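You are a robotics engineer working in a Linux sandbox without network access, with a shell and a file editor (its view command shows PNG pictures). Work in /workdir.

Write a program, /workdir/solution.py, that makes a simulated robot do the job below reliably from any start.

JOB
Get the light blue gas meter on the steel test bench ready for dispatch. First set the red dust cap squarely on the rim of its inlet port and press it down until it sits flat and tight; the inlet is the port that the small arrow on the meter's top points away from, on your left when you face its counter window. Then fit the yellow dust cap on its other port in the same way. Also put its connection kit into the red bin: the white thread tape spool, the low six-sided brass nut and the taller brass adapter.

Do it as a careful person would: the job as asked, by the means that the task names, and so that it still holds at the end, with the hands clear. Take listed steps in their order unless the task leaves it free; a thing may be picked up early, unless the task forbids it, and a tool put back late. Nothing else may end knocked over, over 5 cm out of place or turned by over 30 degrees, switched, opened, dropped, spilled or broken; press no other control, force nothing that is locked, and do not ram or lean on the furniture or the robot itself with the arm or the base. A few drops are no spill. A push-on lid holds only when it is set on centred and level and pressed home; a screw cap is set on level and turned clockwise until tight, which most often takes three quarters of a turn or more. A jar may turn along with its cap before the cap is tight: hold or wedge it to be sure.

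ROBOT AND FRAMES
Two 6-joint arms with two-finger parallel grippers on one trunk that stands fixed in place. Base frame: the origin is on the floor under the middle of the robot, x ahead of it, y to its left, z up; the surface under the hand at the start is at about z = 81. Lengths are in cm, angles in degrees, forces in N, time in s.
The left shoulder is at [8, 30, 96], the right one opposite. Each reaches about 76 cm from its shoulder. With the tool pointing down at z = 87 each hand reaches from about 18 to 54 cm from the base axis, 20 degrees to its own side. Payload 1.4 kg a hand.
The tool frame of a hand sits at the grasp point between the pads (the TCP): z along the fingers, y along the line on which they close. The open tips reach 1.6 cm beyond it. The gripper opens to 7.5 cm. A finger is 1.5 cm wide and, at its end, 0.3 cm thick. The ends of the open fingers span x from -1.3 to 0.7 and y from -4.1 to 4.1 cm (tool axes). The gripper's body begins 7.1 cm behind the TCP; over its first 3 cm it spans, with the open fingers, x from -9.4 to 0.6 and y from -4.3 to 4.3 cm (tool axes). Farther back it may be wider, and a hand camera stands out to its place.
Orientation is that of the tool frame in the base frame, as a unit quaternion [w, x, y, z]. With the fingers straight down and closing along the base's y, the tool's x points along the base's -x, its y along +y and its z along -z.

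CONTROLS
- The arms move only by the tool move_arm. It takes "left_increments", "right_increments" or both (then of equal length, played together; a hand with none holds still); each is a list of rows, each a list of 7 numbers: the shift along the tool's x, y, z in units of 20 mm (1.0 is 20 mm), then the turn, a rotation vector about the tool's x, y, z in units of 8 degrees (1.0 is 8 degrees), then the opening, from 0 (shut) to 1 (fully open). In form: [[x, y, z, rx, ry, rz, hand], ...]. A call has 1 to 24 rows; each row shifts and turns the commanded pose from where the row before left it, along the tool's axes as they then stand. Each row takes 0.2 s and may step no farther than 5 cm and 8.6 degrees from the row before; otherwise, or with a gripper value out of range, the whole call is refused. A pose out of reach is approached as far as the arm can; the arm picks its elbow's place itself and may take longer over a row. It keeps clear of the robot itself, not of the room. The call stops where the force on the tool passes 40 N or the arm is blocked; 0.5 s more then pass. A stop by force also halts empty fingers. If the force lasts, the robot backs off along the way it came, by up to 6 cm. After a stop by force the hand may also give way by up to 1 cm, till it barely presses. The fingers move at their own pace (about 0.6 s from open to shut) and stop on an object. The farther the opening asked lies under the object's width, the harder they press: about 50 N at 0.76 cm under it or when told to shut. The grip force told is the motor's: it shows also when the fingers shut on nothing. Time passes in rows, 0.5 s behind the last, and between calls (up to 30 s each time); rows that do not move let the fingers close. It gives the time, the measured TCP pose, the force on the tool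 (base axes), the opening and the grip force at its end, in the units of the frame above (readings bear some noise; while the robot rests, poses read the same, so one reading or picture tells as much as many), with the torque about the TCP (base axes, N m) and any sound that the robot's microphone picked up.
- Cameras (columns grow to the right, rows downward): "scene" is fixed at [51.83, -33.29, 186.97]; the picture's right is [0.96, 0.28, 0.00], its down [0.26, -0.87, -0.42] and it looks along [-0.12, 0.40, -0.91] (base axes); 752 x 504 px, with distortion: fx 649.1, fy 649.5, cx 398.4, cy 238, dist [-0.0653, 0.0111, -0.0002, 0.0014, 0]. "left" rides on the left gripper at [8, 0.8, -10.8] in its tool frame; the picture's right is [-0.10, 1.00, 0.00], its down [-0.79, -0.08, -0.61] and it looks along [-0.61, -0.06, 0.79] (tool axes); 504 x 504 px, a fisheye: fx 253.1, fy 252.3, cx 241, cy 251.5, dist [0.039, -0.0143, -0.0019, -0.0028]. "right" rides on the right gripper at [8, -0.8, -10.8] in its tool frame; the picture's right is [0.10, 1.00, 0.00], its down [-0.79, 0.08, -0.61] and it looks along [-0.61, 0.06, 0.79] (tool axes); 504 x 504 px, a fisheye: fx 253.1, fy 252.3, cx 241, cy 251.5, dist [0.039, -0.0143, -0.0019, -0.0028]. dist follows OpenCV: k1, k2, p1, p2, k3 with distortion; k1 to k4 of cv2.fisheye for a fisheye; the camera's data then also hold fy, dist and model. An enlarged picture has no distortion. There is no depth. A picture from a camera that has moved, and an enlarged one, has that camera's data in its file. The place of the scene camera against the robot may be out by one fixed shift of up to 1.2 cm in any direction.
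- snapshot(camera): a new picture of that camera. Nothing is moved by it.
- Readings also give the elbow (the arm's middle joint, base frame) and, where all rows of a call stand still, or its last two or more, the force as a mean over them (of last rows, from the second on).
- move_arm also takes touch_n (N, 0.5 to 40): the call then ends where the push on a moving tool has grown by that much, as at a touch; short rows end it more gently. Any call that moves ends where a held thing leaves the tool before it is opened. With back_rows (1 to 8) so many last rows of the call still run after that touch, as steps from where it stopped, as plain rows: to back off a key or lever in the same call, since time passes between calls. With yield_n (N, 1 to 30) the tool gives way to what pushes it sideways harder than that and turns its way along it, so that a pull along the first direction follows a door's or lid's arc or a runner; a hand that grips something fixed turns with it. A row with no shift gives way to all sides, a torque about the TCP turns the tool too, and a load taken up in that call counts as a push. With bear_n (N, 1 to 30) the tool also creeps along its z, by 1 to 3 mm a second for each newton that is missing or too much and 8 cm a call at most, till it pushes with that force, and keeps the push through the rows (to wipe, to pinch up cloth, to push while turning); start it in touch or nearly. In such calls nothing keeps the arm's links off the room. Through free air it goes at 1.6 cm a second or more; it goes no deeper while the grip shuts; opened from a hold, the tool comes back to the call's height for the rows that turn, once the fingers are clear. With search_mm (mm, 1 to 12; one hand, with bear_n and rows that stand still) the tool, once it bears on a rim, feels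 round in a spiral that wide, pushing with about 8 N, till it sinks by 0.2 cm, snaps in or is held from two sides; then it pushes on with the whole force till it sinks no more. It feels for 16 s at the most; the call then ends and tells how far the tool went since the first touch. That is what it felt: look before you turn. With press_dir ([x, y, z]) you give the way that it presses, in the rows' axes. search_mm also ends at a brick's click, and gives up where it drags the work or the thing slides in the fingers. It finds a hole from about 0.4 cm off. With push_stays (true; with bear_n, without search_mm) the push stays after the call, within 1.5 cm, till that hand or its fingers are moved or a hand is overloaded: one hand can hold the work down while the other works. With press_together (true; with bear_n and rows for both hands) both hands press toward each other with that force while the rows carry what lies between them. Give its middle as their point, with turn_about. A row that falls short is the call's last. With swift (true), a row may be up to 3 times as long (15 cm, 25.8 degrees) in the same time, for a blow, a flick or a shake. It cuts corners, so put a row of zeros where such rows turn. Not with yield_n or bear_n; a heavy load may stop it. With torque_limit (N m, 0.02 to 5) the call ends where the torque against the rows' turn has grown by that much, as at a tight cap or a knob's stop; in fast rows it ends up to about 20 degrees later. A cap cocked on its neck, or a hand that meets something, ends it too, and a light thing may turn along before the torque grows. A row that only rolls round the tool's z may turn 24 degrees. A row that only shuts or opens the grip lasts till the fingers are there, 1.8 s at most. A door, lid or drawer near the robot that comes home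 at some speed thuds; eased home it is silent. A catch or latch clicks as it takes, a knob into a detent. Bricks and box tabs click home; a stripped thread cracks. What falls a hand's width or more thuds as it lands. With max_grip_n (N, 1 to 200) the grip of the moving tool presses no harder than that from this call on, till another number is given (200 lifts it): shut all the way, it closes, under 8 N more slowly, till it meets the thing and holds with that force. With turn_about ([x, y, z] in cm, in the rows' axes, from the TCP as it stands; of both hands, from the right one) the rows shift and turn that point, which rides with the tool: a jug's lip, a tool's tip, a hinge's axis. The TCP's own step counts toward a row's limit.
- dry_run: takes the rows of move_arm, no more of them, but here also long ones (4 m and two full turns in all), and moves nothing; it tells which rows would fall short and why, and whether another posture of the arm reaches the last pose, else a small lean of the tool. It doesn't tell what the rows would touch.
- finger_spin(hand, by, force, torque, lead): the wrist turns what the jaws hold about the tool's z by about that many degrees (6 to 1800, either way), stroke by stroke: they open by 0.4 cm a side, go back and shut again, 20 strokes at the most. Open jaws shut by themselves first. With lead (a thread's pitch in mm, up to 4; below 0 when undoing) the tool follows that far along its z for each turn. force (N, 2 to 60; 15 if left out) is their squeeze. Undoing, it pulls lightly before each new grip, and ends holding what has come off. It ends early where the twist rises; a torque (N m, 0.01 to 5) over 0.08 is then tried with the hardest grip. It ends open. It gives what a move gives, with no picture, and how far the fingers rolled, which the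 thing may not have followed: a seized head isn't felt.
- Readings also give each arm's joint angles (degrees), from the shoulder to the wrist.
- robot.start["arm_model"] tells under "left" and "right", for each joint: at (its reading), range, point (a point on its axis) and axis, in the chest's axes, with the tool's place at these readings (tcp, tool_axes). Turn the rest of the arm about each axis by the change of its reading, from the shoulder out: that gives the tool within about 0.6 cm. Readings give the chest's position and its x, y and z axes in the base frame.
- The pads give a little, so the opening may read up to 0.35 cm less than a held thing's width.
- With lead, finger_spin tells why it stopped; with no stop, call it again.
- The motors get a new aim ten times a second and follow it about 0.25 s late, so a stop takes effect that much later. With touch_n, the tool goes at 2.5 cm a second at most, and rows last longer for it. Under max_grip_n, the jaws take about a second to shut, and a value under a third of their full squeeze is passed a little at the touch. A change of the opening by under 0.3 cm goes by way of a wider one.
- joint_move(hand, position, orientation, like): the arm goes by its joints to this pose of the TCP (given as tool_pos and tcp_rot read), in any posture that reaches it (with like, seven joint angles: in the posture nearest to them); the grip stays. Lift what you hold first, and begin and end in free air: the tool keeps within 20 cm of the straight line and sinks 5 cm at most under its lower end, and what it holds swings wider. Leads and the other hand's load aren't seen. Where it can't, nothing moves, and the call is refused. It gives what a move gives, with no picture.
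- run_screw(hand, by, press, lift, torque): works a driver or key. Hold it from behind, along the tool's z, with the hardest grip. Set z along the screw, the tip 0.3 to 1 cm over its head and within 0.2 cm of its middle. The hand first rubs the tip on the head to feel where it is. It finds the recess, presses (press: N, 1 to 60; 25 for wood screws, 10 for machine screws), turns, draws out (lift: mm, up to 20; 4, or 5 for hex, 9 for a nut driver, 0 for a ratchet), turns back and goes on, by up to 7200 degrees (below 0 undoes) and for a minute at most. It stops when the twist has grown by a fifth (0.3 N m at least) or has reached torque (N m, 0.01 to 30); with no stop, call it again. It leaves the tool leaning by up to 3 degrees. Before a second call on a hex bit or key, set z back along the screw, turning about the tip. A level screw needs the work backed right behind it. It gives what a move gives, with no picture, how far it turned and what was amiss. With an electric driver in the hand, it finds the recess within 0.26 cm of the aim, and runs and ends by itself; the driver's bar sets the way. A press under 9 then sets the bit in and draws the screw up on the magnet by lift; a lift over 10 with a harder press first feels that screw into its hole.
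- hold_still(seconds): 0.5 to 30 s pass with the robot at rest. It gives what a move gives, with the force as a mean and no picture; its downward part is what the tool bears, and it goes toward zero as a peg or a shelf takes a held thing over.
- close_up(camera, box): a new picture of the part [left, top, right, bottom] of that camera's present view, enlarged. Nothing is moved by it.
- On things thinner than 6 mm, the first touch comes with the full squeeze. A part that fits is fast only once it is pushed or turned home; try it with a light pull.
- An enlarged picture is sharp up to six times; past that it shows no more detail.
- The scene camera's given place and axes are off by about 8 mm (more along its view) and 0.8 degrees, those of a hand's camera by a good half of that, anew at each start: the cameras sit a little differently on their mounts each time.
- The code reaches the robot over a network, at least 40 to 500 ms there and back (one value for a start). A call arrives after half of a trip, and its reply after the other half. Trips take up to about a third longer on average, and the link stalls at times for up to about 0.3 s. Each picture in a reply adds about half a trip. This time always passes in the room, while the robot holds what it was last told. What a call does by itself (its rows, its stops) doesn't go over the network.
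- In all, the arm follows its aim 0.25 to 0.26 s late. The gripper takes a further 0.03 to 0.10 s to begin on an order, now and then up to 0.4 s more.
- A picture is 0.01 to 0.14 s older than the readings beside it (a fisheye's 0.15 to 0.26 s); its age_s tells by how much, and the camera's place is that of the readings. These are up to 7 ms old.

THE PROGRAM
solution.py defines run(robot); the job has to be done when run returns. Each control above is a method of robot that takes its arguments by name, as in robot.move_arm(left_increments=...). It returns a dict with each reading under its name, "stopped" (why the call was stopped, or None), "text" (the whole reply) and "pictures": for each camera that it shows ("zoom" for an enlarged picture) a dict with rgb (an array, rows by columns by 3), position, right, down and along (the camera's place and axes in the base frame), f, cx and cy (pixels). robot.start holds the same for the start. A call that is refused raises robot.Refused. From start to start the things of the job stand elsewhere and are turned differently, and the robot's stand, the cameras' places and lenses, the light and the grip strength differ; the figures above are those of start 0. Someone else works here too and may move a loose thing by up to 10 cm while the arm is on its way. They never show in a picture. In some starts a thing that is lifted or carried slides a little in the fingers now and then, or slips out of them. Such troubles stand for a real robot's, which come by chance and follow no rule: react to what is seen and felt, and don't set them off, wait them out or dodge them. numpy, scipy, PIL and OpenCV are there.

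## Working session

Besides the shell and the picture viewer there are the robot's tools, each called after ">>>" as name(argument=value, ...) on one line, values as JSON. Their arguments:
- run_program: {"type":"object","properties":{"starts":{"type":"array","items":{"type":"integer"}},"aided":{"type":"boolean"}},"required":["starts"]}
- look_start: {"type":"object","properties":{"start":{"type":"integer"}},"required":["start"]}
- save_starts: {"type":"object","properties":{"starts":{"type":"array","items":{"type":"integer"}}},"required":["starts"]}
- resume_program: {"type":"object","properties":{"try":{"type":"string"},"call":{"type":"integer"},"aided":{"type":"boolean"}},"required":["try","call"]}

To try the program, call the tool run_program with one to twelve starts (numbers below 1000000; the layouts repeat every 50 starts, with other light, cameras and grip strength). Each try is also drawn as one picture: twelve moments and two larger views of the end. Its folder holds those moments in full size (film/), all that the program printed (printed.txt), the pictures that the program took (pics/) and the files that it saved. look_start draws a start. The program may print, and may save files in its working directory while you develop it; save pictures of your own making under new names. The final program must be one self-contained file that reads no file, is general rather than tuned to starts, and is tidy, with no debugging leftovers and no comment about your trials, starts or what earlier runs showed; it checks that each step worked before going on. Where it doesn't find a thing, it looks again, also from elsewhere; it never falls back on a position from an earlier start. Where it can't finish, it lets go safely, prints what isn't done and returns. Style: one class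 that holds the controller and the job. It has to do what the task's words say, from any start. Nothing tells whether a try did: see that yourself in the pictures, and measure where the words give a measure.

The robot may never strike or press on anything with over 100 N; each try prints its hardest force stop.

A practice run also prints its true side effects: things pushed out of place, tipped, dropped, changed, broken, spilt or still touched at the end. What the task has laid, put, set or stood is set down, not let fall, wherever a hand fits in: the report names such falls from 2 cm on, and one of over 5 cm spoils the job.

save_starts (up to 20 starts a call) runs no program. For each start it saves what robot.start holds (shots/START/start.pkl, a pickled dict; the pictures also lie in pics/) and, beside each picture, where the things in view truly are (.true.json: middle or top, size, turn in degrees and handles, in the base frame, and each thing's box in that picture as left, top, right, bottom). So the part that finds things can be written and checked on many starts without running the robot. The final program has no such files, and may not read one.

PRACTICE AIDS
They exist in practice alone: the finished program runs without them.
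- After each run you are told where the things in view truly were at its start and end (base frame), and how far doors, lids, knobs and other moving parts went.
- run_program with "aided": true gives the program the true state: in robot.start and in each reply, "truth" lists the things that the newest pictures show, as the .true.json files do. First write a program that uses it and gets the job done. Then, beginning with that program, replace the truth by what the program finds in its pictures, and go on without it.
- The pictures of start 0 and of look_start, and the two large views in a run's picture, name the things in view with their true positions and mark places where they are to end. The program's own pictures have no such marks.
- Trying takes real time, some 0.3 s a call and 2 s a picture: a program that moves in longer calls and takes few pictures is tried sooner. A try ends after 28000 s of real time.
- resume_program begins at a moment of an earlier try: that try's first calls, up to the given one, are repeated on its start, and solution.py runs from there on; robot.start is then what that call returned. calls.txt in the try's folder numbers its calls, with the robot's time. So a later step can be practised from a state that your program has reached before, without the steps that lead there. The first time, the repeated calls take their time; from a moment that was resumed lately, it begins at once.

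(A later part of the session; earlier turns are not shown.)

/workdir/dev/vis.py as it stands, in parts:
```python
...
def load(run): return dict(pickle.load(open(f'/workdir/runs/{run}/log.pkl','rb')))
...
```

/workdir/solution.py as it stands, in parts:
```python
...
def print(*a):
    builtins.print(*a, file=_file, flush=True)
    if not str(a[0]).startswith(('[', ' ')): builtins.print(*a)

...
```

>>> run_program(starts=[27,77,127,2,24,70,0], aided=true)

```text
start 27: the program ran to its end; ended at 604 s after 331 calls; force stops 1, the hardest at 40 N; side effects: meter was pushed out of place; picture: runs/036_start27/film.png
truly, at the start (base frame, cm): gas meter middle [63.9, -6.4, 95.0], turned 3.0 degrees; thread tape middle [58.8, 10.6, 81.7], turned 87.0 degrees; flat-cell bin middle [67.7, 25.7, 85.0], turned -180.0 degrees; union nut middle [54.1, 35.9, 81.9], turned -14.0 degrees; brass adapter middle [58.8, 47.2, 83.0], turned -164.0 degrees; dust cap middle [56.0, -27.0, 81.8], turned -90.0 degrees; dust cap middle [58.0, -21.0, 81.8], turned -90.0 degrees; clamp button middle [49.6, 47.5, 76.7], slid to -0.0 (shut 0.0, open 0.4); left flap latch middle [51.4, 41.8, 58.4], slid to 0.0 (shut 0.0, open 2.0); flow nozzle middle [79.5, 29.6, 83.1], turned -90.0 degrees; flow nozzle middle [79.0, 22.6, 83.1], turned -70.0 degrees; blanking cap middle [80.0, -37.0, 81.3], turned -90.0 degrees; jack knob middle [79.5, -18.0, 85.2], turned to 1079.3 degrees (shut 0.0, open 1080.0); worn gasket middle [78.5, 12.6, 81.1], turned -90.0 degrees; pipe clamp middle [79.9, -46.2, 81.7], turned 110.0 degrees
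truly, at the end (base frame, cm): gas meter middle [66.9, -0.9, 95.0], turned 11.0 degrees; thread tape middle [69.0, 28.4, 82.1], turned 159.0 degrees; flat-cell bin middle [67.7, 25.9, 85.0], turned 180.0 degrees; union nut middle [69.1, 28.0, 83.8], turned 0.0 degrees; brass adapter middle [70.7, 23.0, 83.4], turned 160.0 degrees; clamp button middle [49.6, 47.5, 76.7], slid to -0.0 (shut 0.0, open 0.4)
truly, parts that move: clamp button slides from 0 (shut) to 4 (open) mm: -0 at the start, -0 to -0 on the way, -0 at the end; left flap latch slides from 0 (shut) to 20 (open) mm: 0 at the start, 0 to 0 on the way, 0 at the end; jack knob turns from 0 (shut) to 1080 (open) degrees: 1079.3 at the start, 1079.3 to 1079.3 on the way, 1079.3 at the end; pipe sealing head slides from 0 (shut) to 9 (open) mm: 3.3 at the start, 3.3 to 3.3 on the way, 3.3 at the end; pick-up head turns from 0 (shut) to 50 (open) degrees: 0 at the start, 0 to 0 on the way, 0 at the end; jack plate slides from 0 (shut) to 24 (open) mm: 24 at the start, 24 to 24 on the way, 24 at the end; jack link turns from -10 (shut) to 1 (open) degrees: -0 at the start, -0 to -0 on the way, -0 at the end; jack link turns from -10 (shut) to 1 (open) degrees: -0 at the start, -0 to -0 on the way, -0 at the end
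red cap: there is no room for the hand at the inlet
tape: stopped in row 1 (left hand): the force on the tool passed its limit at 40 N (the readings are from after the stop); the commanded pose is now the measured one
The meter is capped and its kit is in the bin.

start 77: the program ran to its end; ended at 821 s after 358 calls; force stops 0; side effects: none; picture: runs/036_start77/film.png
truly, at the start (base frame, cm): gas meter middle [63.9, -6.4, 95.0], turned 3.0 degrees; thread tape middle [58.8, 10.6, 81.7], turned 87.0 degrees; flat-cell bin middle [67.7, 25.7, 85.0], turned -180.0 degrees; union nut middle [54.1, 35.9, 81.9], turned -14.0 degrees; brass adapter middle [58.8, 47.2, 83.0], turned -164.0 degrees; dust cap middle [56.0, -27.0, 81.8], turned -90.0 degrees; dust cap middle [58.0, -21.0, 81.8], turned -90.0 degrees; clamp button middle [49.6, 47.5, 76.7], slid to -0.0 (shut 0.0, open 0.4); left flap latch middle [51.4, 41.8, 58.4], slid to 0.0 (shut 0.0, open 2.0); flow nozzle middle [79.5, 29.6, 83.1], turned -90.0 degrees; flow nozzle middle [79.0, 22.6, 83.1], turned -70.0 degrees; blanking cap middle [80.0, -37.0, 81.3], turned -90.0 degrees; jack knob middle [79.5, -18.0, 85.2], turned to 1079.3 degrees (shut 0.0, open 1080.0); worn gasket middle [78.5, 12.6, 81.1], turned -90.0 degrees
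truly, at the end (base frame, cm): gas meter middle [61.2, -7.9, 95.0], turned 10.0 degrees; thread tape middle [69.1, 27.1, 82.1], turned 68.0 degrees; flat-cell bin middle [67.7, 25.7, 85.0], turned -180.0 degrees; union nut middle [69.1, 27.2, 83.8], turned -6.0 degrees; brass adapter middle [68.7, 29.0, 86.4], turned -96.0 degrees; clamp button middle [49.6, 47.5, 76.7], slid to -0.0 (shut 0.0, open 0.4)
truly, parts that move: clamp button slides from 0 (shut) to 4 (open) mm: -0 at the start, -0 to -0 on the way, -0 at the end; left flap latch slides from 0 (shut) to 20 (open) mm: 0 at the start, 0 to 0 on the way, 0 at the end; jack knob turns from 0 (shut) to 1080 (open) degrees: 1079.3 at the start, 1079.3 to 1079.3 on the way, 1079.3 at the end; pick-up head turns from 0 (shut) to 50 (open) degrees: 0 at the start, 0 to 0 on the way, 0 at the end; pipe sealing head slides from 0 (shut) to 9 (open) mm: 3.3 at the start, 3.3 to 3.3 on the way, 3.3 at the end; jack plate slides from 0 (shut) to 24 (open) mm: 24 at the start, 24 to 24 on the way, 24 at the end; jack link turns from -10 (shut) to 1 (open) degrees: -0 at the start, -0 to -0 on the way, -0 at the end; jack link turns from -10 (shut) to 1 (open) degrees: -0 at the start, -0 to -0 on the way, -0 at the end
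adapter: the adapter slipped out of the fingers
The meter is capped and its kit is in the bin.

start 127: the program ran to its end; ended at 676 s after 368 calls; force stops 0; side effects: meter was pushed out of place; picture: runs/036_start127/film.png
truly, at the start (base frame, cm): gas meter middle [63.9, -6.4, 95.0], turned 3.0 degrees; thread tape middle [58.8, 10.6, 81.7], turned 87.0 degrees; flat-cell bin middle [67.7, 25.7, 85.0], turned -180.0 degrees; union nut middle [54.1, 35.9, 81.9], turned -14.0 degrees; brass adapter middle [58.8, 47.2, 83.0], turned -164.0 degrees; dust cap middle [56.0, -27.0, 81.8], turned -90.0 degrees; dust cap middle [58.0, -21.0, 81.8], turned -90.0 degrees; clamp button middle [49.6, 47.5, 76.7], slid to -0.0 (shut 0.0, open 0.4); left flap latch middle [51.4, 41.8, 58.4], slid to 0.0 (shut 0.0, open 2.0); flow nozzle middle [79.5, 29.6, 83.1], turned -90.0 degrees; flow nozzle middle [79.0, 22.6, 83.1], turned -70.0 degrees; blanking cap middle [80.0, -37.0, 81.3], turned -90.0 degrees; jack knob middle [79.5, -18.0, 85.2], turned to 1079.3 degrees (shut 0.0, open 1080.0); worn gasket middle [78.5, 12.6, 81.1], turned -90.0 degrees; pipe clamp middle [79.9, -46.2, 81.7], turned 110.0 degrees
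truly, at the end (base frame, cm): gas meter middle [67.4, -2.2, 95.0], turned 15.0 degrees; thread tape middle [69.5, 27.7, 82.1], turned 159.0 degrees; flat-cell bin middle [67.7, 25.7, 85.0], turned -180.0 degrees; union nut middle [69.1, 27.6, 83.8], turned -5.0 degrees; brass adapter middle [66.5, 22.5, 83.4], turned 176.0 degrees; clamp button middle [49.6, 47.5, 76.7], slid to -0.0 (shut 0.0, open 0.4)
truly, parts that move: clamp button slides from 0 (shut) to 4 (open) mm: -0 at the start, -0 to -0 on the way, -0 at the end; left flap latch slides from 0 (shut) to 20 (open) mm: 0 at the start, 0 to 0 on the way, 0 at the end; jack knob turns from 0 (shut) to 1080 (open) degrees: 1079.3 at the start, 1079.3 to 1079.3 on the way, 1079.3 at the end; pipe sealing head slides from 0 (shut) to 9 (open) mm: 3.3 at the start, 3.3 to 3.3 on the way, 3.3 at the end; pick-up head turns from 0 (shut) to 50 (open) degrees: 0 at the start, 0 to 0 on the way, 0 at the end; jack plate slides from 0 (shut) to 24 (open) mm: 24 at the start, 24 to 24 on the way, 24 at the end; jack link turns from -10 (shut) to 1 (open) degrees: -0 at the start, -0 to -0 on the way, -0 at the end; jack link turns from -10 (shut) to 1 (open) degrees: -0 at the start, -0 to -0 on the way, -0 at the end
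red cap: there is no room for the hand at the inlet
right hand: something is in the way of the red cap
right hand: something is in the way of the red cap
right hand: something is in the way of the red cap
red cap: the red cap cannot be made out
The meter is capped and its kit is in the bin.

start 2: the program ran to its end; ended at 437 s after 233 calls; force stops 0; side effects: none; picture: runs/036_start2/film.png
truly, at the start (base frame, cm): gas meter middle [62.2, 0.3, 95.0], turned -179.0 degrees; thread tape middle [51.1, 15.5, 81.7], turned -147.0 degrees; flat-cell bin middle [64.0, 23.3, 85.0], turned 0.0 degrees; union nut middle [58.7, 39.9, 81.9], turned 55.0 degrees; brass adapter middle [51.4, 45.8, 83.0], turned -44.0 degrees; dust cap middle [51.0, -32.0, 81.8], turned -90.0 degrees; dust cap middle [53.0, -26.0, 81.8], turned -90.0 degrees; clamp button middle [44.6, 42.5, 76.7], slid to -0.0 (shut 0.0, open 0.4); left flap latch middle [46.4, 36.8, 58.4], slid to 0.0 (shut 0.0, open 2.0); flow nozzle middle [74.0, 27.3, 83.1], turned -70.0 degrees; flow nozzle middle [74.5, 34.3, 83.1], turned -90.0 degrees; jack knob middle [74.5, -23.0, 85.2], turned to 1079.3 degrees (shut 0.0, open 1080.0); worn gasket middle [73.5, 17.3, 81.1], turned -90.0 degrees; blanking cap middle [75.0, -42.0, 81.3], turned -90.0 degrees; pipe clamp middle [74.9, -51.2, 81.7], turned 110.0 degrees
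truly, at the end (base frame, cm): gas meter middle [62.2, 0.3, 95.0], turned -179.0 degrees; thread tape middle [65.8, 21.6, 82.1], turned -122.0 degrees; flat-cell bin middle [64.0, 23.3, 85.0], turned 0.0 degrees; union nut middle [65.7, 21.4, 83.8], turned 52.0 degrees; brass adapter middle [63.8, 25.9, 83.4], turned -55.0 degrees; clamp button middle [44.6, 42.5, 76.7], slid to -0.0 (shut 0.0, open 0.4)
truly, parts that move: clamp button slides from 0 (shut) to 4 (open) mm: -0 at the start, -0 to -0 on the way, -0 at the end; left flap latch slides from 0 (shut) to 20 (open) mm: 0 at the start, 0 to 0 on the way, 0 at the end; jack knob turns from 0 (shut) to 1080 (open) degrees: 1079.3 at the start, 1079.3 to 1079.3 on the way, 1079.3 at the end; pipe sealing head slides from 0 (shut) to 9 (open) mm: 3.3 at the start, 3.3 to 3.3 on the way, 3.3 at the end; pick-up head turns from 0 (shut) to 50 (open) degrees: 0 at the start, 0 to 0 on the way, 0 at the end; jack plate slides from 0 (shut) to 24 (open) mm: 24 at the start, 24 to 24 on the way, 24 at the end; jack link turns from -10 (shut) to 1 (open) degrees: -0 at the start, -0 to -0 on the way, -0 at the end; jack link turns from -10 (shut) to 1 (open) degrees: -0 at the start, -0 to -0 on the way, -0 at the end
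The meter is capped and its kit is in the bin.

start 24: the program ran to its end; ended at 542 s after 274 calls; force stops 0; side effects: meter was pushed out of place; picture: runs/036_start24/film.png
truly, at the start (base frame, cm): gas meter middle [55.6, -4.7, 95.0], turned -156.0 degrees; thread tape middle [50.8, 24.6, 81.7], turned -42.0 degrees; flat-cell bin middle [64.0, 30.6, 85.0], turned 0.0 degrees; union nut middle [48.4, 50.8, 81.9], turned 131.0 degrees; brass adapter middle [67.1, 56.0, 83.0], turned -48.0 degrees; dust cap middle [51.0, -27.0, 81.8], turned -90.0 degrees; dust cap middle [53.0, -21.0, 81.8], turned -90.0 degrees; clamp button middle [44.6, 47.5, 76.7], slid to -0.0 (shut 0.0, open 0.4); left flap latch middle [46.4, 41.8, 58.4], slid to 0.0 (shut 0.0, open 2.0); worn gasket middle [73.5, 24.6, 81.1], turned -90.0 degrees; flow nozzle middle [74.0, 34.6, 83.1], turned -70.0 degrees; blanking cap middle [75.0, -37.0, 81.3], turned -90.0 degrees; jack knob middle [74.5, -18.0, 85.2], turned to 1079.3 degrees (shut 0.0, open 1080.0); flow nozzle middle [74.5, 41.6, 83.1], turned -90.0 degrees; pipe clamp middle [74.9, -46.2, 81.7], turned 110.0 degrees; gasket middle [75.0, 4.6, 81.1], turned -90.0 degrees
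truly, at the end (base frame, cm): gas meter middle [61.5, -5.0, 95.0], turned -175.0 degrees; thread tape middle [66.1, 29.1, 82.1], turned -33.0 degrees; flat-cell bin middle [64.0, 30.6, 85.0], turned 0.0 degrees; union nut middle [66.1, 29.2, 83.8], turned 118.0 degrees; brass adapter middle [67.1, 34.4, 83.4], turned -30.0 degrees; clamp button middle [44.6, 47.5, 76.7], slid to -0.0 (shut 0.0, open 0.4)
truly, parts that move: clamp button slides from 0 (shut) to 4 (open) mm: -0 at the start, -0 to -0 on the way, -0 at the end; left flap latch slides from 0 (shut) to 20 (open) mm: 0 at the start, 0 to 0 on the way, 0 at the end; jack knob turns from 0 (shut) to 1080 (open) degrees: 1079.3 at the start, 1079.3 to 1079.3 on the way, 1079.3 at the end; right flap latch slides from 0 (shut) to 20 (open) mm: 0 at the start, 0 to 0 on the way, 0 at the end; pipe sealing head slides from 0 (shut) to 9 (open) mm: 3.3 at the start, 3.3 to 3.3 on the way, 3.3 at the end; pick-up head turns from 0 (shut) to 50 (open) degrees: 0 at the start, 0 to 0 on the way, 0 at the end; jack plate slides from 0 (shut) to 24 (open) mm: 24 at the start, 24 to 24 on the way, 24 at the end; jack link turns from -10 (shut) to 1 (open) degrees: -0 at the start, -0 to -0 on the way, -0 at the end
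The meter is capped and its kit is in the bin.

start 70: the program ran to its end; ended at 440 s after 244 calls; force stops 0; side effects: none; picture: runs/036_start70/film.png
truly, at the start (base frame, cm): gas meter middle [53.4, -2.2, 95.0], turned 0.0 degrees; thread tape middle [47.8, 32.9, 81.7], turned -116.0 degrees; flat-cell bin middle [58.1, 17.8, 85.0], turned 6.0 degrees; union nut middle [57.8, 32.3, 81.9], turned 107.0 degrees; brass adapter middle [57.1, 48.2, 83.0], turned -179.0 degrees; dust cap middle [48.0, -31.0, 81.8], turned -90.0 degrees; dust cap middle [46.0, -37.0, 81.8], turned -90.0 degrees; clamp button middle [39.6, 37.5, 76.7], slid to -0.0 (shut 0.0, open 0.4); flow nozzle middle [69.5, 31.1, 83.1], turned -90.0 degrees; jack knob middle [69.5, -28.0, 85.2], turned to 1079.3 degrees (shut 0.0, open 1080.0); left flap latch middle [41.4, 31.8, 58.4], slid to 0.0 (shut 0.0, open 2.0); flow nozzle middle [69.0, 24.1, 83.1], turned -70.0 degrees; worn gasket middle [68.5, 14.1, 81.1], turned -90.0 degrees; blanking cap middle [70.0, -47.0, 81.3], turned -90.0 degrees; gasket middle [70.0, -5.9, 81.1], turned -90.0 degrees; pipe clamp middle [69.9, -56.2, 81.7], turned 110.0 degrees
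truly, at the end (base frame, cm): gas meter middle [53.4, -2.2, 95.0], turned 0.0 degrees; thread tape middle [60.1, 16.1, 82.1], turned -110.0 degrees; flat-cell bin middle [58.1, 17.8, 85.0], turned 5.0 degrees; union nut middle [61.2, 14.9, 83.8], turned -174.0 degrees; brass adapter middle [56.5, 20.2, 83.4], turned 158.0 degrees; clamp button middle [39.6, 37.5, 76.7], slid to -0.0 (shut 0.0, open 0.4)
truly, parts that move: clamp button slides from 0 (shut) to 4 (open) mm: -0 at the start, -0 to -0 on the way, -0 at the end; jack knob turns from 0 (shut) to 1080 (open) degrees: 1079.3 at the start, 1079.3 to 1079.3 on the way, 1079.3 at the end; left flap latch slides from 0 (shut) to 20 (open) mm: 0 at the start, 0 to 0 on the way, 0 at the end; jack plate slides from 0 (shut) to 24 (open) mm: 24 at the start, 24 to 24 on the way, 24 at the end; pipe sealing head slides from 0 (shut) to 9 (open) mm: 3.3 at the start, 3.3 to 3.3 on the way, 3.3 at the end; pick-up head turns from 0 (shut) to 50 (open) degrees: 0 at the start, 0 to 0 on the way, 0 at the end; jack link turns from -10 (shut) to 1 (open) degrees: -0 at the start, -0 to -0 on the way, -0 at the end; jack link turns from -10 (shut) to 1 (open) degrees: -0 at the start, -0 to -0 on the way, -0 at the end
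The meter is capped and its kit is in the bin.

start 0: the program ran to its end; ended at 544 s after 277 calls; force stops 0; side effects: none; picture: runs/036_start0/film.png
truly, at the start (base frame, cm): gas meter middle [52.0, -7.0, 95.0], turned 16.0 degrees; thread tape middle [45.1, 13.1, 81.7], turned 47.0 degrees; flat-cell bin middle [59.0, 16.0, 85.0], turned 0.0 degrees; union nut middle [42.2, 30.9, 81.9], turned -73.0 degrees; brass adapter middle [52.3, 34.0, 83.0], turned -51.0 degrees; dust cap middle [46.0, -32.0, 81.8], turned -90.0 degrees; dust cap middle [48.0, -26.0, 81.8], turned -90.0 degrees; clamp button middle [39.6, 42.5, 76.7], slid to -0.0 (shut 0.0, open 0.4); jack knob middle [69.5, -23.0, 85.2], turned to 1079.3 degrees (shut 0.0, open 1080.0); flow nozzle middle [69.5, 27.0, 83.1], turned -90.0 degrees; left flap latch middle [41.4, 36.8, 58.4], slid to 0.0 (shut 0.0, open 2.0); flow nozzle middle [69.0, 20.0, 83.1], turned -70.0 degrees; worn gasket middle [68.5, 10.0, 81.1], turned -90.0 degrees; gasket middle [70.0, -10.0, 81.1], turned -90.0 degrees; jack plate middle [82.0, -23.0, 89.7], slid to 2.4 (shut 0.0, open 2.4); clamp ram middle [79.0, 46.5, 94.5], slid to 0.0 (shut -0.1, open 3.4)
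truly, at the end (base frame, cm): gas meter middle [50.2, -7.3, 95.0], turned 21.0 degrees; thread tape middle [60.9, 14.3, 82.1], turned 67.0 degrees; flat-cell bin middle [59.0, 16.0, 85.0], turned 0.0 degrees; union nut middle [60.5, 14.3, 83.8], turned -58.0 degrees; brass adapter middle [57.6, 18.4, 83.4], turned -67.0 degrees; clamp button middle [39.6, 42.5, 76.7], slid to -0.0 (shut 0.0, open 0.4); dust cap middle [43.6, -8.3, 108.6], turned -92.0 degrees
truly, parts that move: clamp button slides from 0 (shut) to 4 (open) mm: -0 at the start, -0 to -0 on the way, -0 at the end; jack knob turns from 0 (shut) to 1080 (open) degrees: 1079.3 at the start, 1079.3 to 1079.3 on the way, 1079.3 at the end; left flap latch slides from 0 (shut) to 20 (open) mm: 0 at the start, 0 to 0 on the way, 0 at the end; jack plate slides from 0 (shut) to 24 (open) mm: 24 at the start, 24 to 24 on the way, 24 at the end; clamp ram slides from -1 (shut) to 34 (open) mm: 0 at the start, 0 to 0 on the way, 0 at the end; jack link turns from -10 (shut) to 1 (open) degrees: -0 at the start, -0 to -0 on the way, -0 at the end; jack link turns from -10 (shut) to 1 (open) degrees: -0 at the start, -0 to -0 on the way, -0 at the end; pipe sealing head slides from 0 (shut) to 9 (open) mm: 3.3 at the start, 3.3 to 3.3 on the way, 3.3 at the end
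The meter is capped and its kit is in the bin.
```

```bash
cd /workdir; python dev/audit.py 036 | sed 's/np.float64//g'; for s in 27 127 24; do echo "--- $s"; grep -n "meter hand\|meter scene\|shift\|^[a-z]" runs/036_start$s/log.txt | cut -c1-170 | head -42; done
```

```text
0 caps {'in': ((108.6), 0, 96), 'out': ((108.5), 0, 165)} snaps 2 seat looks [2, 2] press [1, 1] (['r', 'r'], ['37', '63']) surveys 1 ['meter [-1.8 -0.4  0. ] calls 112-129'] {'pop'}
127 caps {'in': ((108.5), 0, 162), 'out': ((108.5), 0, 251)} snaps 2 seat looks [-1, 3, 4] press [1, 1] (['r', 'r', 'l'], ['72', '72', '93']) surveys 2 ['meter [-2.8 -1.1  0. ] calls 42-62', 'meter [6.3 5.3 0. ] calls 71-78'] 
2 caps {'in': ((108.5), 0, 81), 'out': ((108.6), 0, 127)} snaps 2 seat looks [3, 2] press [1, 1] (['r', 'r'], ['87', '59']) surveys 1 [] 
24 caps {'in': ((108.5), 0, 118), 'out': ((108.6), 0, 161)} snaps 2 seat looks [2, 2] press [1, 1] (['r', 'r'], ['82', '53']) surveys 1 ['meter [7.6 0.9 0. ] calls 35-38', 'meter [-1.7 -1.2  0. ] calls 44-58'] 
27 caps {'in': ((108.6), 0, 145), 'out': ((108.5), 0, 208)} snaps 2 seat looks [-1, 3, 2] press [1, 1] (['r', 'r', 'l'], ['65', '65', '90']) surveys 1 ['meter [-3.  -1.2  0. ] calls 52-76', 'meter [5.8 6.8 0. ] calls 86-95'] 
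70 caps {'in': ((108.6), 0, 73), 'out': ((108.6), 0, 142)} snaps 2 seat looks [1, 4] press [1, 1] (['r', 'r'], ['47', '63']) surveys 1 [] 
77 caps {'in': ((108.6), 0, 99), 'out': ((108.5), 0, 171)} snaps 2 seat looks [1, 1] press [1, 1] (['r', 'l'], ['49', '89']) surveys 3 ['meter [-2.8 -1.5  0. ] calls 36-55'] 
--- 27
4:[18 17]   fit#0 meter scene [ 63.3  -6.3 107.1] y1 ln [0. 0.] sup 0.64 t0.93 err [-0.5 -1.5  1.5] ty3 tt0
5:[18 17]   fit#1 meter scene [ 63.4  -6.7 106.6] y3 ln [0. 0.] sup 0.82 t0.91 err [-0.4 -1.9  1.1] ty3 tt0
42:[48 65]   fit#25 meter hand [ 66.3  -3.8 104.1] y0 ln [0. 2.] sup 0.66 t0.81 err [ 2.5  1.  -1.4] ty3 tt0
43:[48 65]   fit#26 meter hand [ 64.2  -5.1 105.1] y4 ln [2. 1.] sup 0.79 t0.97 err [ 0.4 -0.3 -0.5] ty3 tt0
46:[48 65] == shift_meter
49:[50 69]   fit#27 meter hand [ 64.1  -5.  105.2] y3 ln [1. 0.] sup 0.78 t0.99 err [ 0.3 -0.2 -0.4] ty3 tt0
52:[50 69] shift plan (array([-2.9 , -2.58,  0.  ]), 22) ease now -1.01
65:[76 106]   fit#29 meter hand [ 61.   -6.2 105.2] y11 ln [0. 0.] sup 0.78 t0.95 err [ 0.4 -0.2 -0.4] ty11 tt0
78:[81 111]   fit#33 meter scene [ 60.2  -7.8 106.7] y11 ln [ 0. -0.] sup 0.78 t0.93 err [-0.4 -1.8  1.1] ty11 tt0
84:[84 118]   fit#35 meter scene [ 60.2  -7.8 106.6] y11 ln [ 0. -0.] sup 0.76 t0.93 err [-0.4 -1.8  1.1] ty11 tt0
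97:[95 138]   fit#37 meter hand [ 54.6  -3.9 106.2] y11 ln [ 0. -1.] sup 0.22 t0.52 err [-11.8  -4.7   0.6] ty12 tt0
98:[95 138]   fit#38 meter hand [ 54.6  -1.1 104.8] y2 ln [-1. -0.] sup 0.35 t0.43 err [-11.8  -1.8  -0.8] ty12 tt0
99:[95 138]   fit#39 meter hand [ 66.6   0.4 105.1] y11 ln [1. 0.] sup 0.83 t0.98 err [ 0.2 -0.4 -0.5] ty12 tt0
104:red cap: there is no room for the hand at the inlet
119:[109 167]   fit#41 meter hand [ 66.8   0.6 105.2] y12 ln [0. 0.] sup 0.79 t0.99 err [ 0.4 -0.2 -0.4] ty12 tt0
135:[113 172]   fit#48 meter scene [ 66.1  -1.2 106.5] y11 ln [ 0. -0.] sup 0.77 t0.90 err [-0.3 -1.9  0.9] ty12 tt0
141:[116 186]   fit#50 meter scene [ 66.1  -1.2 106.5] y11 ln [0. 0.] sup 0.76 t0.90 err [-0.3 -1.9  0.9] ty12 tt0
154:[125 204]   fit#52 meter hand [ 66.7   0.7 105.2] y12 ln [0. 0.] sup 0.79 t0.98 err [ 0.4 -0.1 -0.4] ty12 tt0
193:[160 250]   fit#61 meter hand [ 67.    0.7 105.3] y11 ln [-1.  1.] sup 0.81 t0.94 err [ 0.6 -0.1 -0.2] ty12 tt0
199:[165 269]   fit#62 meter hand [ 67.2   1.2 104.8] y14 ln [-2.  0.] sup 0.79 t0.95 err [ 0.8  0.5 -0.8] ty12 tt0
215:[177 304]   fit#65 meter scene [ 66.   -1.  106.4] y13 ln [0. 0.] sup 0.68 t0.90 err [-0.4 -1.8  0.8] ty12 tt0
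216:[177 304]   fit#66 meter scene [ 66.   -1.  106.9] y11 ln [0. 0.] sup 0.87 t0.90 err [-0.4 -1.8  1.3] ty12 tt0
222:[180 313]   fit#68 meter scene [ 66.   -1.1 106.3] y13 ln [ 0. -0.] sup 0.68 t0.90 err [-0.4 -1.8  0.8] ty12 tt0
223:[180 313]   fit#69 meter scene [ 66.   -1.1 106.8] y11 ln [0. 0.] sup 0.87 t0.90 err [-0.4 -1.8  1.3] ty12 tt0
236:[191 339]   fit#71 meter hand [ 67.3   1.1 105. ] y14 ln [-1.  0.] sup 0.81 t0.94 err [ 0.9  0.3 -0.6] ty12 tt0
273:[225 386]   fit#79 meter hand [ 67.2   0.6 104.9] y12 ln [-1. -0.] sup 0.77 t0.91 err [ 0.7 -0.1 -0.7] ty11 tt0
287:[230 396]   fit#82 meter scene [ 66.2  -1.1 106.8] y11 ln [0. 0.] sup 0.90 t0.86 err [-0.3 -1.9  1.2] ty11 tt0
293:[234 406]   fit#84 meter scene [ 66.2  -1.1 106.8] y11 ln [0. 0.] sup 0.89 t0.86 err [-0.3 -1.9  1.2] ty11 tt0
296:tape: stopped in row 1 (left hand): the force on the tool passed its limit at 40 N (the readings are from after the stop); the commanded pose is now the measured one
313:[246 427]   fit#88 meter scene [ 66.2  -1.1 106.8] y11 ln [0. 0.] sup 0.88 t0.86 err [-0.4 -1.8  1.3] ty11 tt0
319:[250 440]   fit#90 meter scene [ 66.2  -1.1 106.8] y11 ln [0. 0.] sup 0.87 t0.86 err [-0.4 -1.8  1.3] ty11 tt0
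--- 127
4:[18 18]   fit#0 meter scene [ 65.2  -5.3 106.4] y0 ln [0. 0.] sup 0.69 t0.86 err [ 1.4 -0.5  0.8] ty3 tt0
5:[18 18]   fit#1 meter scene [ 65.2  -5.6 106.3] y3 ln [ 0. -0.] sup 0.88 t0.85 err [ 1.4 -0.8  0.7] ty3 tt0
35:[38 52]   fit#18 meter hand [ 63.9  -4.9 105.2] y4 ln [0. 0.] sup 0.79 t0.96 err [ 0.1 -0.1 -0.4] ty3 tt0
38:[38 52] == shift_meter
41:[40 55]   fit#19 meter hand [ 64.1  -4.8 105.2] y4 ln [-0.  0.] sup 0.83 t0.99 err [ 0.3  0.  -0.3] ty3 tt0
44:[40 55] shift plan (array([-2.86, -2.63,  0.  ]), 22) ease now -1.00
57:[62 90]   fit#21 meter hand [ 60.8  -6.  105.4] y15 ln [-0.  0.] sup 0.79 t0.97 err [ 0.1 -0.  -0.2] ty15 tt0
70:[67 96]   fit#25 meter scene [ 62.1  -6.7 106.2] y14 ln [ 0. -0.] sup 0.77 t0.87 err [ 1.4 -0.8  0.6] ty15 tt0
76:[71 106]   fit#27 meter scene [ 62.1  -6.7 106.2] y14 ln [ 0. -0.] sup 0.85 t0.86 err [ 1.4 -0.7  0.7] ty15 tt0
85:[78 123]   fit#28 meter hand [ 60.7  -1.4 102.3] y21 ln [ 0. -1.] sup 0.45 t0.46 err [-6.3 -0.7 -3.3] ty15 tt0
86:[78 123]   fit#29 meter hand [ 61.   -1.2 102. ] y22 ln [1. 1.] sup 0.46 t0.44 err [-6.  -0.5 -3.6] ty15 tt0
87:[78 123]   fit#30 meter hand [ 73.1   2.2 102.3] y10 ln [-0.  0.] sup 0.64 t0.75 err [ 6.1  2.8 -3.3] ty15 tt0
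88:[78 123]   fit#31 meter hand [ 70.    0.7 103.8] y13 ln [-2. -0.] sup 0.78 t0.82 err [ 3.   1.4 -1.8] ty15 tt0
93:red cap: there is no room for the hand at the inlet
103:right hand: something is in the way of the red cap
112:right hand: something is in the way of the red cap
121:right hand: something is in the way of the red cap
125:[106 175]   fit#33 meter hand [ 67.   -1.1 105.2] y15 ln [ 1. -1.] sup 0.75 t0.97 err [ 0.1 -0.4 -0.4] ty15 tt0
154:red cap: the red cap cannot be made out
169:[126 213]   fit#52 meter hand [ 67.2  -0.9 105.2] y15 ln [ 1. -0.] sup 0.82 t0.98 err [ 0.2 -0.2 -0.4] ty15 tt0
185:[130 219]   fit#59 meter scene [ 68.5  -1.6 105.9] y15 ln [0. 0.] sup 0.67 t0.88 err [ 1.5 -1.   0.4] ty15 tt0
186:[130 219]   fit#60 meter scene [ 68.5  -1.2 106.2] y12 ln [0. 0.] sup 0.71 t0.90 err [ 1.5 -0.6  0.6] ty15 tt0
192:[133 235]   fit#62 meter scene [ 68.5  -1.5 106.4] y14 ln [0. 0.] sup 0.87 t0.89 err [ 1.5 -0.8  0.8] ty15 tt0
209:[144 257]   fit#65 meter hand [ 66.9  -0.8 105.2] y15 ln [ 0. -0.] sup 0.80 t0.97 err [-0.  -0.1 -0.3] ty15 tt0
248:[176 302]   fit#74 meter hand [ 67.6  -0.7 105.2] y15 ln [-1.  1.] sup 0.84 t0.93 err [ 0.7 -0.1 -0.3] ty15 tt0
254:[181 322]   fit#75 meter hand [ 68.2  -1.4 105.2] y15 ln [0. 2.] sup 0.77 t0.95 err [ 1.2 -0.7 -0.4] ty15 tt0
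270:[193 359]   fit#78 meter scene [ 68.5  -1.3 106.2] y13 ln [0. 0.] sup 0.66 t0.90 err [ 1.5 -0.7  0.6] ty15 tt0
271:[193 359]   fit#79 meter scene [ 68.5  -1.5 106.5] y14 ln [0. 0.] sup 0.87 t0.89 err [ 1.5 -0.8  0.9] ty15 tt0
277:[196 369]   fit#81 meter scene [ 68.5  -1.5 106.5] y14 ln [0. 0.] sup 0.88 t0.88 err [ 1.5 -0.8  1. ] ty15 tt0
290:[211 394]   fit#83 meter hand [ 68.   -0.6 105. ] y15 ln [-0.  1.] sup 0.65 t0.96 err [ 1.   0.  -0.6] ty15 tt0
291:[211 394]   fit#84 meter hand [ 68.3  -0.8 104.9] y16 ln [0. 1.] sup 0.72 t0.96 err [ 1.3 -0.1 -0.7] ty15 tt0
339:[265 470]   fit#95 meter hand [ 67.9  -1.3 104.9] y15 ln [-0.  0.] sup 0.82 t0.91 err [ 0.9 -0.6 -0.7] ty15 tt0
354:[270 481]   fit#99 meter scene [ 68.5  -1.5 106.5] y14 ln [0. 0.] sup 0.89 t0.60 err [ 1.5 -0.8  0.9] ty15 tt0
355:[270 481]   fit#100 meter scene [ 68.5  -1.5 106.5] y14 ln [0. 0.] sup 0.89 t0.59 err [ 1.5 -0.8  0.9] ty15 tt0
358:[272 490]   fit#101 meter hand [ 68.1  -1.3 105. ] y15 ln [1. 1.] sup 0.72 t0.95 err [ 1.1 -0.7 -0.6] ty15 tt0
366:[275 497]   fit#103 meter scene [ 68.5  -1.5 106.4] y14 ln [0. 0.] sup 0.88 t0.59 err [ 1.5 -0.8  0.9] ty15 tt0
367:[275 497]   fit#104 meter scene [ 68.4  -1.3 106.5] y15 ln [0. 0.] sup 0.71 t0.73 err [ 1.5 -0.7  0.9] ty15 tt0
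--- 24
4:[18 20]   fit#0 meter scene [ 57.4  -5.5 105.1] y23 ln [0. 0.] sup 0.70 t0.86 err [ 1.1  0.7 -0.5] ty-156 tt0
5:[19 20]   fit#1 meter scene [ 30.2  -3.5 105.6] y31 ln [0. 0.] sup 0.17 t0.15 err [-26.    2.7  -0. ] ty-156 tt0
6:[20 20]   fit#2 meter scene [ 27.9  14.5 106.5] y142 ln [-0. -0.] sup 0.20 t0.21 err [-28.3  20.6   0.9] ty-156 tt0
7:[21 20]   fit#3 meter scene [ 45.8  -4.9 106. ] y149 ln [ 0. -0.] sup 0.57 t0.50 err [-10.5   1.3   0.4] ty-156 tt0
8:[21 20]   fit#4 meter scene [ 57.4  -5.4 106.7] y24 ln [ 0. -0.] sup 0.87 t0.89 err [1.2 0.8 1.1] ty-156 tt0
32:[38 50]   fit#19 meter hand [ 58.   -6.8 103.9] y-169 ln [ 0. -2.] sup 0.38 t0.79 err [-5.8 -1.5 -1.7] ty-157 tt0
33:[38 50]   fit#20 meter hand [ 58.4  -5.7 103.6] y-178 ln [ 0. -1.] sup 0.45 t0.70 err [-5.4 -0.4 -2. ] ty-157 tt0
34:[38 50]   fit#21 meter hand [ 67.4   0.5 103.5] y66 ln [1. 0.] sup 0.53 t0.43 err [ 3.6  5.8 -2.1] ty-157 tt0
35:[38 50]   fit#22 meter hand [ 67.5   0.5 103.4] y66 ln [1. 1.] sup 0.54 t0.44 err [ 3.7  5.8 -2.2] ty-157 tt0
36:[38 50]   fit#23 meter hand [ 59.2  -9.3 103.9] y-145 ln [ 4. -0.] sup 0.42 t0.79 err [-4.7 -4.  -1.7] ty-157 tt0
37:[38 50]   fit#24 meter hand [ 60.   -9.6 103.6] y-140 ln [2. 0.] sup 0.46 t0.63 err [-3.8 -4.3 -2. ] ty-157 tt0
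38:[38 50]   fit#25 meter hand [ 67.4   0.5 103.5] y66 ln [1. 0.] sup 0.53 t0.43 err [ 3.6  5.8 -2.1] ty-157 tt0
39:[38 50]   fit#26 meter hand [ 67.5   0.5 103.4] y66 ln [1. 1.] sup 0.53 t0.43 err [ 3.7  5.8 -2.2] ty-157 tt0
40:[38 50]   fit#27 meter hand [ 59.1  -8.6 103.8] y-151 ln [-1. -3.] sup 0.38 t0.79 err [-4.7 -3.3 -1.8] ty-157 tt0
41:[38 50]   fit#28 meter hand [ 59.9  -9.5 103.6] y-141 ln [ 1. -2.] sup 0.44 t0.66 err [-4.  -4.2 -1.9] ty-157 tt0
42:[38 50]   fit#29 meter hand [ 67.5   0.5 103.4] y66 ln [1. 0.] sup 0.53 t0.43 err [ 3.6  5.8 -2.1] ty-157 tt0
43:[38 50]   fit#30 meter hand [ 67.6   0.2 102.9] y67 ln [6. 3.] sup 0.53 t0.56 err [ 3.8  5.5 -2.7] ty-157 tt0
44:[40 50]   fit#31 meter hand [ 59.6 -14.2 106.4] y104 ln [ 1. -1.] sup 0.49 t0.48 err [-4.2 -8.9  0.8] ty-157 tt0
45:[40 50]   fit#32 meter hand [ 59.3 -14.2 106.3] y97 ln [ 2. -2.] sup 0.55 t0.50 err [-4.5 -8.9  0.7] ty-157 tt0
46:[40 50]   fit#33 meter hand [ 64.5  -5.5 106.4] y20 ln [-1.  2.] sup 0.74 t0.98 err [ 0.7 -0.2  0.8] ty-157 tt0
49:[40 50] == shift_meter
52:[42 73]   fit#34 meter hand [ 64.2  -5.5 106. ] y-160 ln [1. 0.] sup 0.77 t0.97 err [ 0.4 -0.3  0.5] ty-157 tt0
55:[42 73] shift plan (array([-3.67,  1.26,  0.  ]), -22) ease now -1.71
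68:[58 106]   fit#36 meter hand [ 61.9  -6.7 106. ] y-179 ln [0. 0.] sup 0.81 t0.97 err [ 0.3 -0.2  0.5] ty-175 tt0
81:[63 112]   fit#40 meter scene [ 62.8  -5.8 106.8] y-175 ln [0. 0.] sup 0.88 t0.86 err [1.2 0.8 1.2] ty-175 tt0
87:[66 123]   fit#42 meter scene [ 62.8  -5.8 106.7] y-175 ln [0. 0.] sup 0.87 t0.85 err [1.2 0.8 1.1] ty-175 tt0
130:[95 188]   fit#48 meter hand [ 62.9  -5.  106. ] y-178 ln [-1.  3.] sup 0.67 t0.83 err [1.2 1.6 0.4] ty-175 tt0
131:[95 188]   fit#49 meter hand [ 62.1  -5.6 106.3] y-176 ln [0. 2.] sup 0.79 t0.97 err [0.4 1.  0.7] ty-175 tt0
170:[131 245]   fit#58 meter hand [ 61.4  -5.7 106. ] y-175 ln [-1. -1.] sup 0.83 t0.92 err [-0.2  0.9  0.4] ty-175 tt0
180:[134 252]   fit#60 meter scene [ 62.8  -5.8 106.7] y-175 ln [ 0. -0.] sup 0.90 t0.78 err [1.2 0.8 1.1] ty-175 tt0
186:[137 258]   fit#62 meter scene [ 62.8  -5.8 106.7] y-175 ln [0. 0.] sup 0.90 t0.78 err [1.2 0.8 1.1] ty-175 tt0
195:[144 276]   fit#63 meter hand [ 61.5  -5.8 105.9] y-175 ln [-0. -1.] sup 0.79 t0.93 err [-0.1  0.8  0.4] ty-175 tt0
233:[181 345]   fit#71 meter hand [ 62.1  -6.4 105.5] y-172 ln [ 1. -0.] sup 0.80 t0.91 err [ 0.5  0.2 -0. ] ty-175 tt0
```

```bash
cd /workdir; sed -n 84,106p runs/036_start27/log.txt | cut -c1-170; sed -n 76,124p runs/036_start127/log.txt | grep -v skew| cut -c1-170; python - <<'E'
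import pickle,numpy as np
np.set_printoptions(suppress=True,precision=1)
for s,a,b in ((27,84,97),(127,70,80)):
  for e in pickle.load(open(f'/workdir/runs/036_start{s}/servo.pkl','rb')):
    if a<=e[0]<=b: print(s,e[0],e[1],len(e[4]),'force',e[6],'lead',e[4][:24][-1]-e[5],e[4][-1]-e[5])
E
```

```text
[84 118]   fit#35 meter scene [ 60.2  -7.8 106.6] y11 ln [ 0. -0.] sup 0.76 t0.93 err [-0.4 -1.8  1.1] ty11 tt0
[84 118]   best red cap score 1.46 [ 58.14 -21.75  82.85] [0. 0. 1.]
[85 121] travel r at [ 58.2 -21.9  89.2] tilt 47 hd 75 op 6.86
[86 121]   fit#36 red cap hand [ 58.1 -21.3  81.1] y0 ln [-0. -1.] sup 0.84 t1.00 err [ 0.1 -0.3  0.1] ty-90 tt0
[86 121]      skew [ 0.5 -0.3  0.6] -> [ 58.11 -21.28  81.05]
[86 121]   best red cap score 1.46 [ 57.94 -21.91  82.81] [0. 0. 1.]
[87 123]   creep 1 r at [ 57.9 -21.8  86. ] tilt 48 hd 75 op 6.86 miss [-0.06  0.12  0.18] lead [-0.1  1.  -0.1  0.1 -0.5 -0.6]
[90 126]   creep 3 r at [ 58.  -21.9  82.9] tilt 48 hd 75 op 6.86 miss [0.02 0.05 0.11] lead [-0.1 -0.4  0.   0.  -0.1 -0.2]
[91 128] fingers r at [ 57.8 -21.8  82.8] tilt 48 hd 75 op 4.19
[92 130]   creep 1 r at [ 57.8 -21.9  88.4] tilt 48 hd 75 op 4.19 miss [-0.02 -0.05 -0.44] lead [-0.1 -1.  -0.2 -0.  -0.2 -0.2]
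[92 130] == seat right inlet
[92 130] == locate meter right
[94 138] travel r at [ 53.5  -8.5 119.8] tilt 62 hd 24 op 4.19
[95 138]   fit#37 meter hand [ 54.6  -3.9 106.2] y11 ln [ 0. -1.] sup 0.22 t0.52 err [-11.8  -4.7   0.6] ty12 tt0
[95 138]   fit#38 meter hand [ 54.6  -1.1 104.8] y2 ln [-1. -0.] sup 0.35 t0.43 err [-11.8  -1.8  -0.8] ty12 tt0
[95 138]   fit#39 meter hand [ 66.6   0.4 105.1] y11 ln [1. 0.] sup 0.83 t0.98 err [ 0.2 -0.4 -0.5] ty12 tt0
[95 138]      skew [ 0.5 -0.6  1.1] -> [ 66.67   0.46 105.16]
[95 138]      arrow 0.21
[96 138]   fit#40 red cap hand [ 54.4  -8.1 118.2] y25 ln [-5. 13.] sup 0.68 t0.97 err [ 0.2 -0.1  0.4] ty-141 tt15
[96 138]   grip [ 0.9  -0.07  1.64] [-0.74 -0.   -0.67]
red cap: there is no room for the hand at the inlet
[96 138] == get_clear left
[96 138] == get_clear right
[71 106]   fit#27 meter scene [ 62.1  -6.7 106.2] y14 ln [ 0. -0.] sup 0.85 t0.86 err [ 1.4 -0.7  0.7] ty15 tt0
[71 106]   best red cap score 1.46 [ 57.7  -21.74  82.84] [0. 0. 1.]
[72 109]   creep 1 r at [ 57.6 -21.7  86. ] tilt 48 hd 75 op 6.88 miss [-0.05  0.03  0.16] lead [-0.2  0.5  0.6 -0.4 -0.5 -0.2]
[73 110]   creep 1 r at [ 57.6 -21.8  82.7] tilt 48 hd 75 op 6.88 miss [-0.07 -0.01 -0.13] lead [-0.2  0.5  0.2 -0.1  0.   0.1]
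[74 112] fingers r at [ 57.7 -21.8  82.7] tilt 47 hd 75 op 4.19
[75 114]   creep 1 r at [ 57.6 -21.9  88.3] tilt 47 hd 75 op 4.19 miss [-0.04 -0.06 -0.47] lead [-0.1 -1.9  1.  -0.9  0.   0.2]
[75 114] == seat right inlet
[75 114] == locate meter right
[77 123] travel r at [ 53.2  -8.3 120. ] tilt 62 hd 24 op 4.19
[78 123]   fit#28 meter hand [ 60.7  -1.4 102.3] y21 ln [ 0. -1.] sup 0.45 t0.46 err [-6.3 -0.7 -3.3] ty15 tt0
[78 123]   fit#29 meter hand [ 61.   -1.2 102. ] y22 ln [1. 1.] sup 0.46 t0.44 err [-6.  -0.5 -3.6] ty15 tt0
[78 123]   fit#30 meter hand [ 73.1   2.2 102.3] y10 ln [-0.  0.] sup 0.64 t0.75 err [ 6.1  2.8 -3.3] ty15 tt0
[78 123]   fit#31 meter hand [ 70.    0.7 103.8] y13 ln [-2. -0.] sup 0.78 t0.82 err [ 3.   1.4 -1.8] ty15 tt0
[78 123]      arrow 0.13
[79 123]   fit#32 red cap hand [ 54.   -7.8 118.5] y24 ln [-4. 12.] sup 0.77 t0.99 err [ 0.  -0.1  0.5] ty-141 tt15
[79 123]   grip [0.96 0.05 1.6 ] [-0.77  0.01 -0.64]
red cap: there is no room for the hand at the inlet
[79 123] == get_clear left
[79 123] == get_clear right
[80 131]   creep 1 r at [ 49.4 -10.2 124.6] tilt 61 hd 24 op 4.19 miss [ 0.26  0.01 -0.32] lead [ 0.4  1.5 -2.9  2.   0.5  0.2]
[80 131]   best bench score 1.07 [ 58.47 -20.17  80.85] [0. 0. 1.]
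[82 139] travel r at [ 58.7 -20.   90.5] tilt 50 hd 10 op 4.19
[82 139] == put right
[83 139]   creep 1 r at [ 58.5 -20.2  89.8] tilt 49 hd 10 op 4.19 miss [ 0.06 -0.06 -0.08] lead [-0.2  0.4  0.1  1.   0.3 -0.4]
[84 141]   creep 1 r at [ 58.4 -20.2  83.9] tilt 49 hd 10 op 4.19 miss [-0.06  0.    0.08] lead [-0.2  0.5  0.3  0.  -0.2 -0.1]
[87 145]   creep 3 r at [ 59.6 -20.   82.2] tilt 53 hd 10 op 4.19 miss [1.11 0.18 1.7 ] lead [-0.2  3.2  1.8  3.2 -0.2 -0.4]
right hand: something is in the way of the red cap
[87 145] == get_clear right
[88 147]   creep 1 r at [ 59.6 -20.   87.8] tilt 53 hd 10 op 4.19 miss [-0.03 -0.03 -0.4 ] lead [-0.1 -1.1 -0.4  0.9 -0.2 -0.5]
[88 147]   best bench score 1.07 [ 58.47 -20.17  80.85] [0. 0. 1.]
[89 149] travel r at [ 58.4 -20.1  88.9] tilt 48 hd 10 op 4.19
[89 149] == put right
[90 150]   creep 1 r at [ 58.5 -20.2  89.7] tilt 49 hd 10 op 4.19 miss [ 0.01  0.   -0.11] lead [ 0.  -1.1 -0.6  1.1  0.3 -0.7]
[92 152]   creep 2 r at [ 58.5 -20.2  83.9] tilt 49 hd 10 op 4.19 miss [0.01 0.02 0.07] lead [-0.   0.4  0.5 -0.1  0.2 -0.6]
[95 156]   creep 3 r at [ 59.6 -20.1  82.2] tilt 53 hd 10 op 4.19 miss [1.16 0.09 1.7 ] lead [-0.2  3.1  2.5  4.  -0.3 -0.1]
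right hand: something is in the way of the red cap
[95 156] == get_clear right
[96 158]   creep 1 r at [ 59.6 -20.3  87.8] tilt 53 hd 10 op 4.19 miss [-0.05 -0.2  -0.4 ] lead [-0.  -1.1 -0.2  0.6  0.1 -0.2]
[96 158]   best bench score 1.07 [ 58.47 -20.17  80.85] [0. 0. 1.]
[97 160] travel r at [ 58.5 -20.2  88.8] tilt 49 hd 10 op 4.19
[97 160] == put right
[98 161]   creep 1 r at [ 58.4 -20.2  89.8] tilt 49 hd 10 op 4.19 miss [-0.05 -0.05 -0.06] lead [ 0.2 -1.2 -0.2  0.6  0.5  0.1]
[100 164]   creep 2 r at [ 58.5 -20.2  83.9] tilt 49 hd 10 op 4.19 miss [ 0.04 -0.06  0.02] lead [ 0.3  0.3  0.5 -0.   0.4 -0.1]
[103 167]   creep 3 r at [ 59.6 -19.9  82.2] tilt 54 hd 10 op 4.19 miss [1.12 0.24 1.69] lead [-0.2  3.   1.5  5.1 -0.2 -0.4]
right hand: something is in the way of the red cap
[103 167] == fit_cap red cap inlet
[103 167] == locate meter right
[105 175] travel r at [ 60.9  -3.1 117.5] tilt 70 hd 25 op 4.19
27 85 right 7 force [ 2.1 -0.1  1.6] lead [ 0.   0.5  0.1 -0.  -0.6 -0.3] [ 0.   0.5  0.1 -0.  -0.6 -0.3]
27 87 right 4 force [-3.8  0.3  1.5] lead [-0.1  1.  -0.1  0.1 -0.5 -0.6] [-0.1  1.  -0.1  0.1 -0.5 -0.6]
27 88 right 4 force [-5.8  1.   0.9] lead [-0.1  0.7 -0.1 -0.5  0.1 -0.1] [-0.1  0.7 -0.1 -0.5  0.1 -0.1]
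27 89 right 1 force [-6.5  1.4 -1.8] lead [-0.1 -0.5 -0.2 -0.3 -0.2 -0.2] [-0.1 -0.5 -0.2 -0.3 -0.2 -0.2]
27 90 right 1 force [ 7.8 -1.7 -0.2] lead [-0.1 -0.4  0.   0.  -0.1 -0.2] [-0.1 -0.4  0.   0.  -0.1 -0.2]
27 91 right 4 force [ 1.6 -0.7 -0.2] lead [-0.2 -0.3 -0.2  0.  -0.2 -0.2] [-0.2 -0.3 -0.2  0.  -0.2 -0.2]
27 92 right 7 force [-4.8  0.5 -2.3] lead [-0.1 -1.  -0.2 -0.  -0.2 -0.2] [-0.1 -1.  -0.2 -0.  -0.2 -0.2]
27 94 right 32 force [ 2.6 -0.1  0.6] lead [-11.9   7.3  -4.   -3.8 -15.  -18.2] [ 0.3 -1.2  0.8 -0.3  0.5  0.4]
27 97 right 10 force [-3.2 -2.3 -4.2] lead [ 0.3 -0.8  2.2 -1.1  0.5  0.2] [ 0.3 -0.8  2.2 -1.1  0.5  0.2]
127 72 right 4 force [ 3.  -0.5  2.1] lead [-0.2  0.5  0.6 -0.4 -0.5 -0.2] [-0.2  0.5  0.6 -0.4 -0.5 -0.2]
127 73 right 4 force [-7.9  1.7  0.6] lead [-0.2  0.5  0.2 -0.1  0.   0.1] [-0.2  0.5  0.2 -0.1  0.   0.1]
127 74 right 4 force [0.8 0.9 0.5] lead [-0.2  0.6  0.1  0.1 -0.2  0. ] [-0.2  0.6  0.1  0.1 -0.2  0. ]
127 75 right 7 force [ 1.4  0.4 -3. ] lead [-0.1 -1.9  1.  -0.9  0.   0.2] [-0.1 -1.9  1.  -0.9  0.   0.2]
127 77 right 34 force [2.9 0.5 1.7] lead [-18.2   2.6   6.3   3.3  -9.7 -29.7] [-0.  -1.6  1.6 -1.4  0.1  0.4]
127 80 right 10 force [-2.7 -1.2 -4.8] lead [ 0.4  1.5 -2.9  2.   0.5  0.2] [ 0.4  1.5 -2.9  2.   0.5  0.2]
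```

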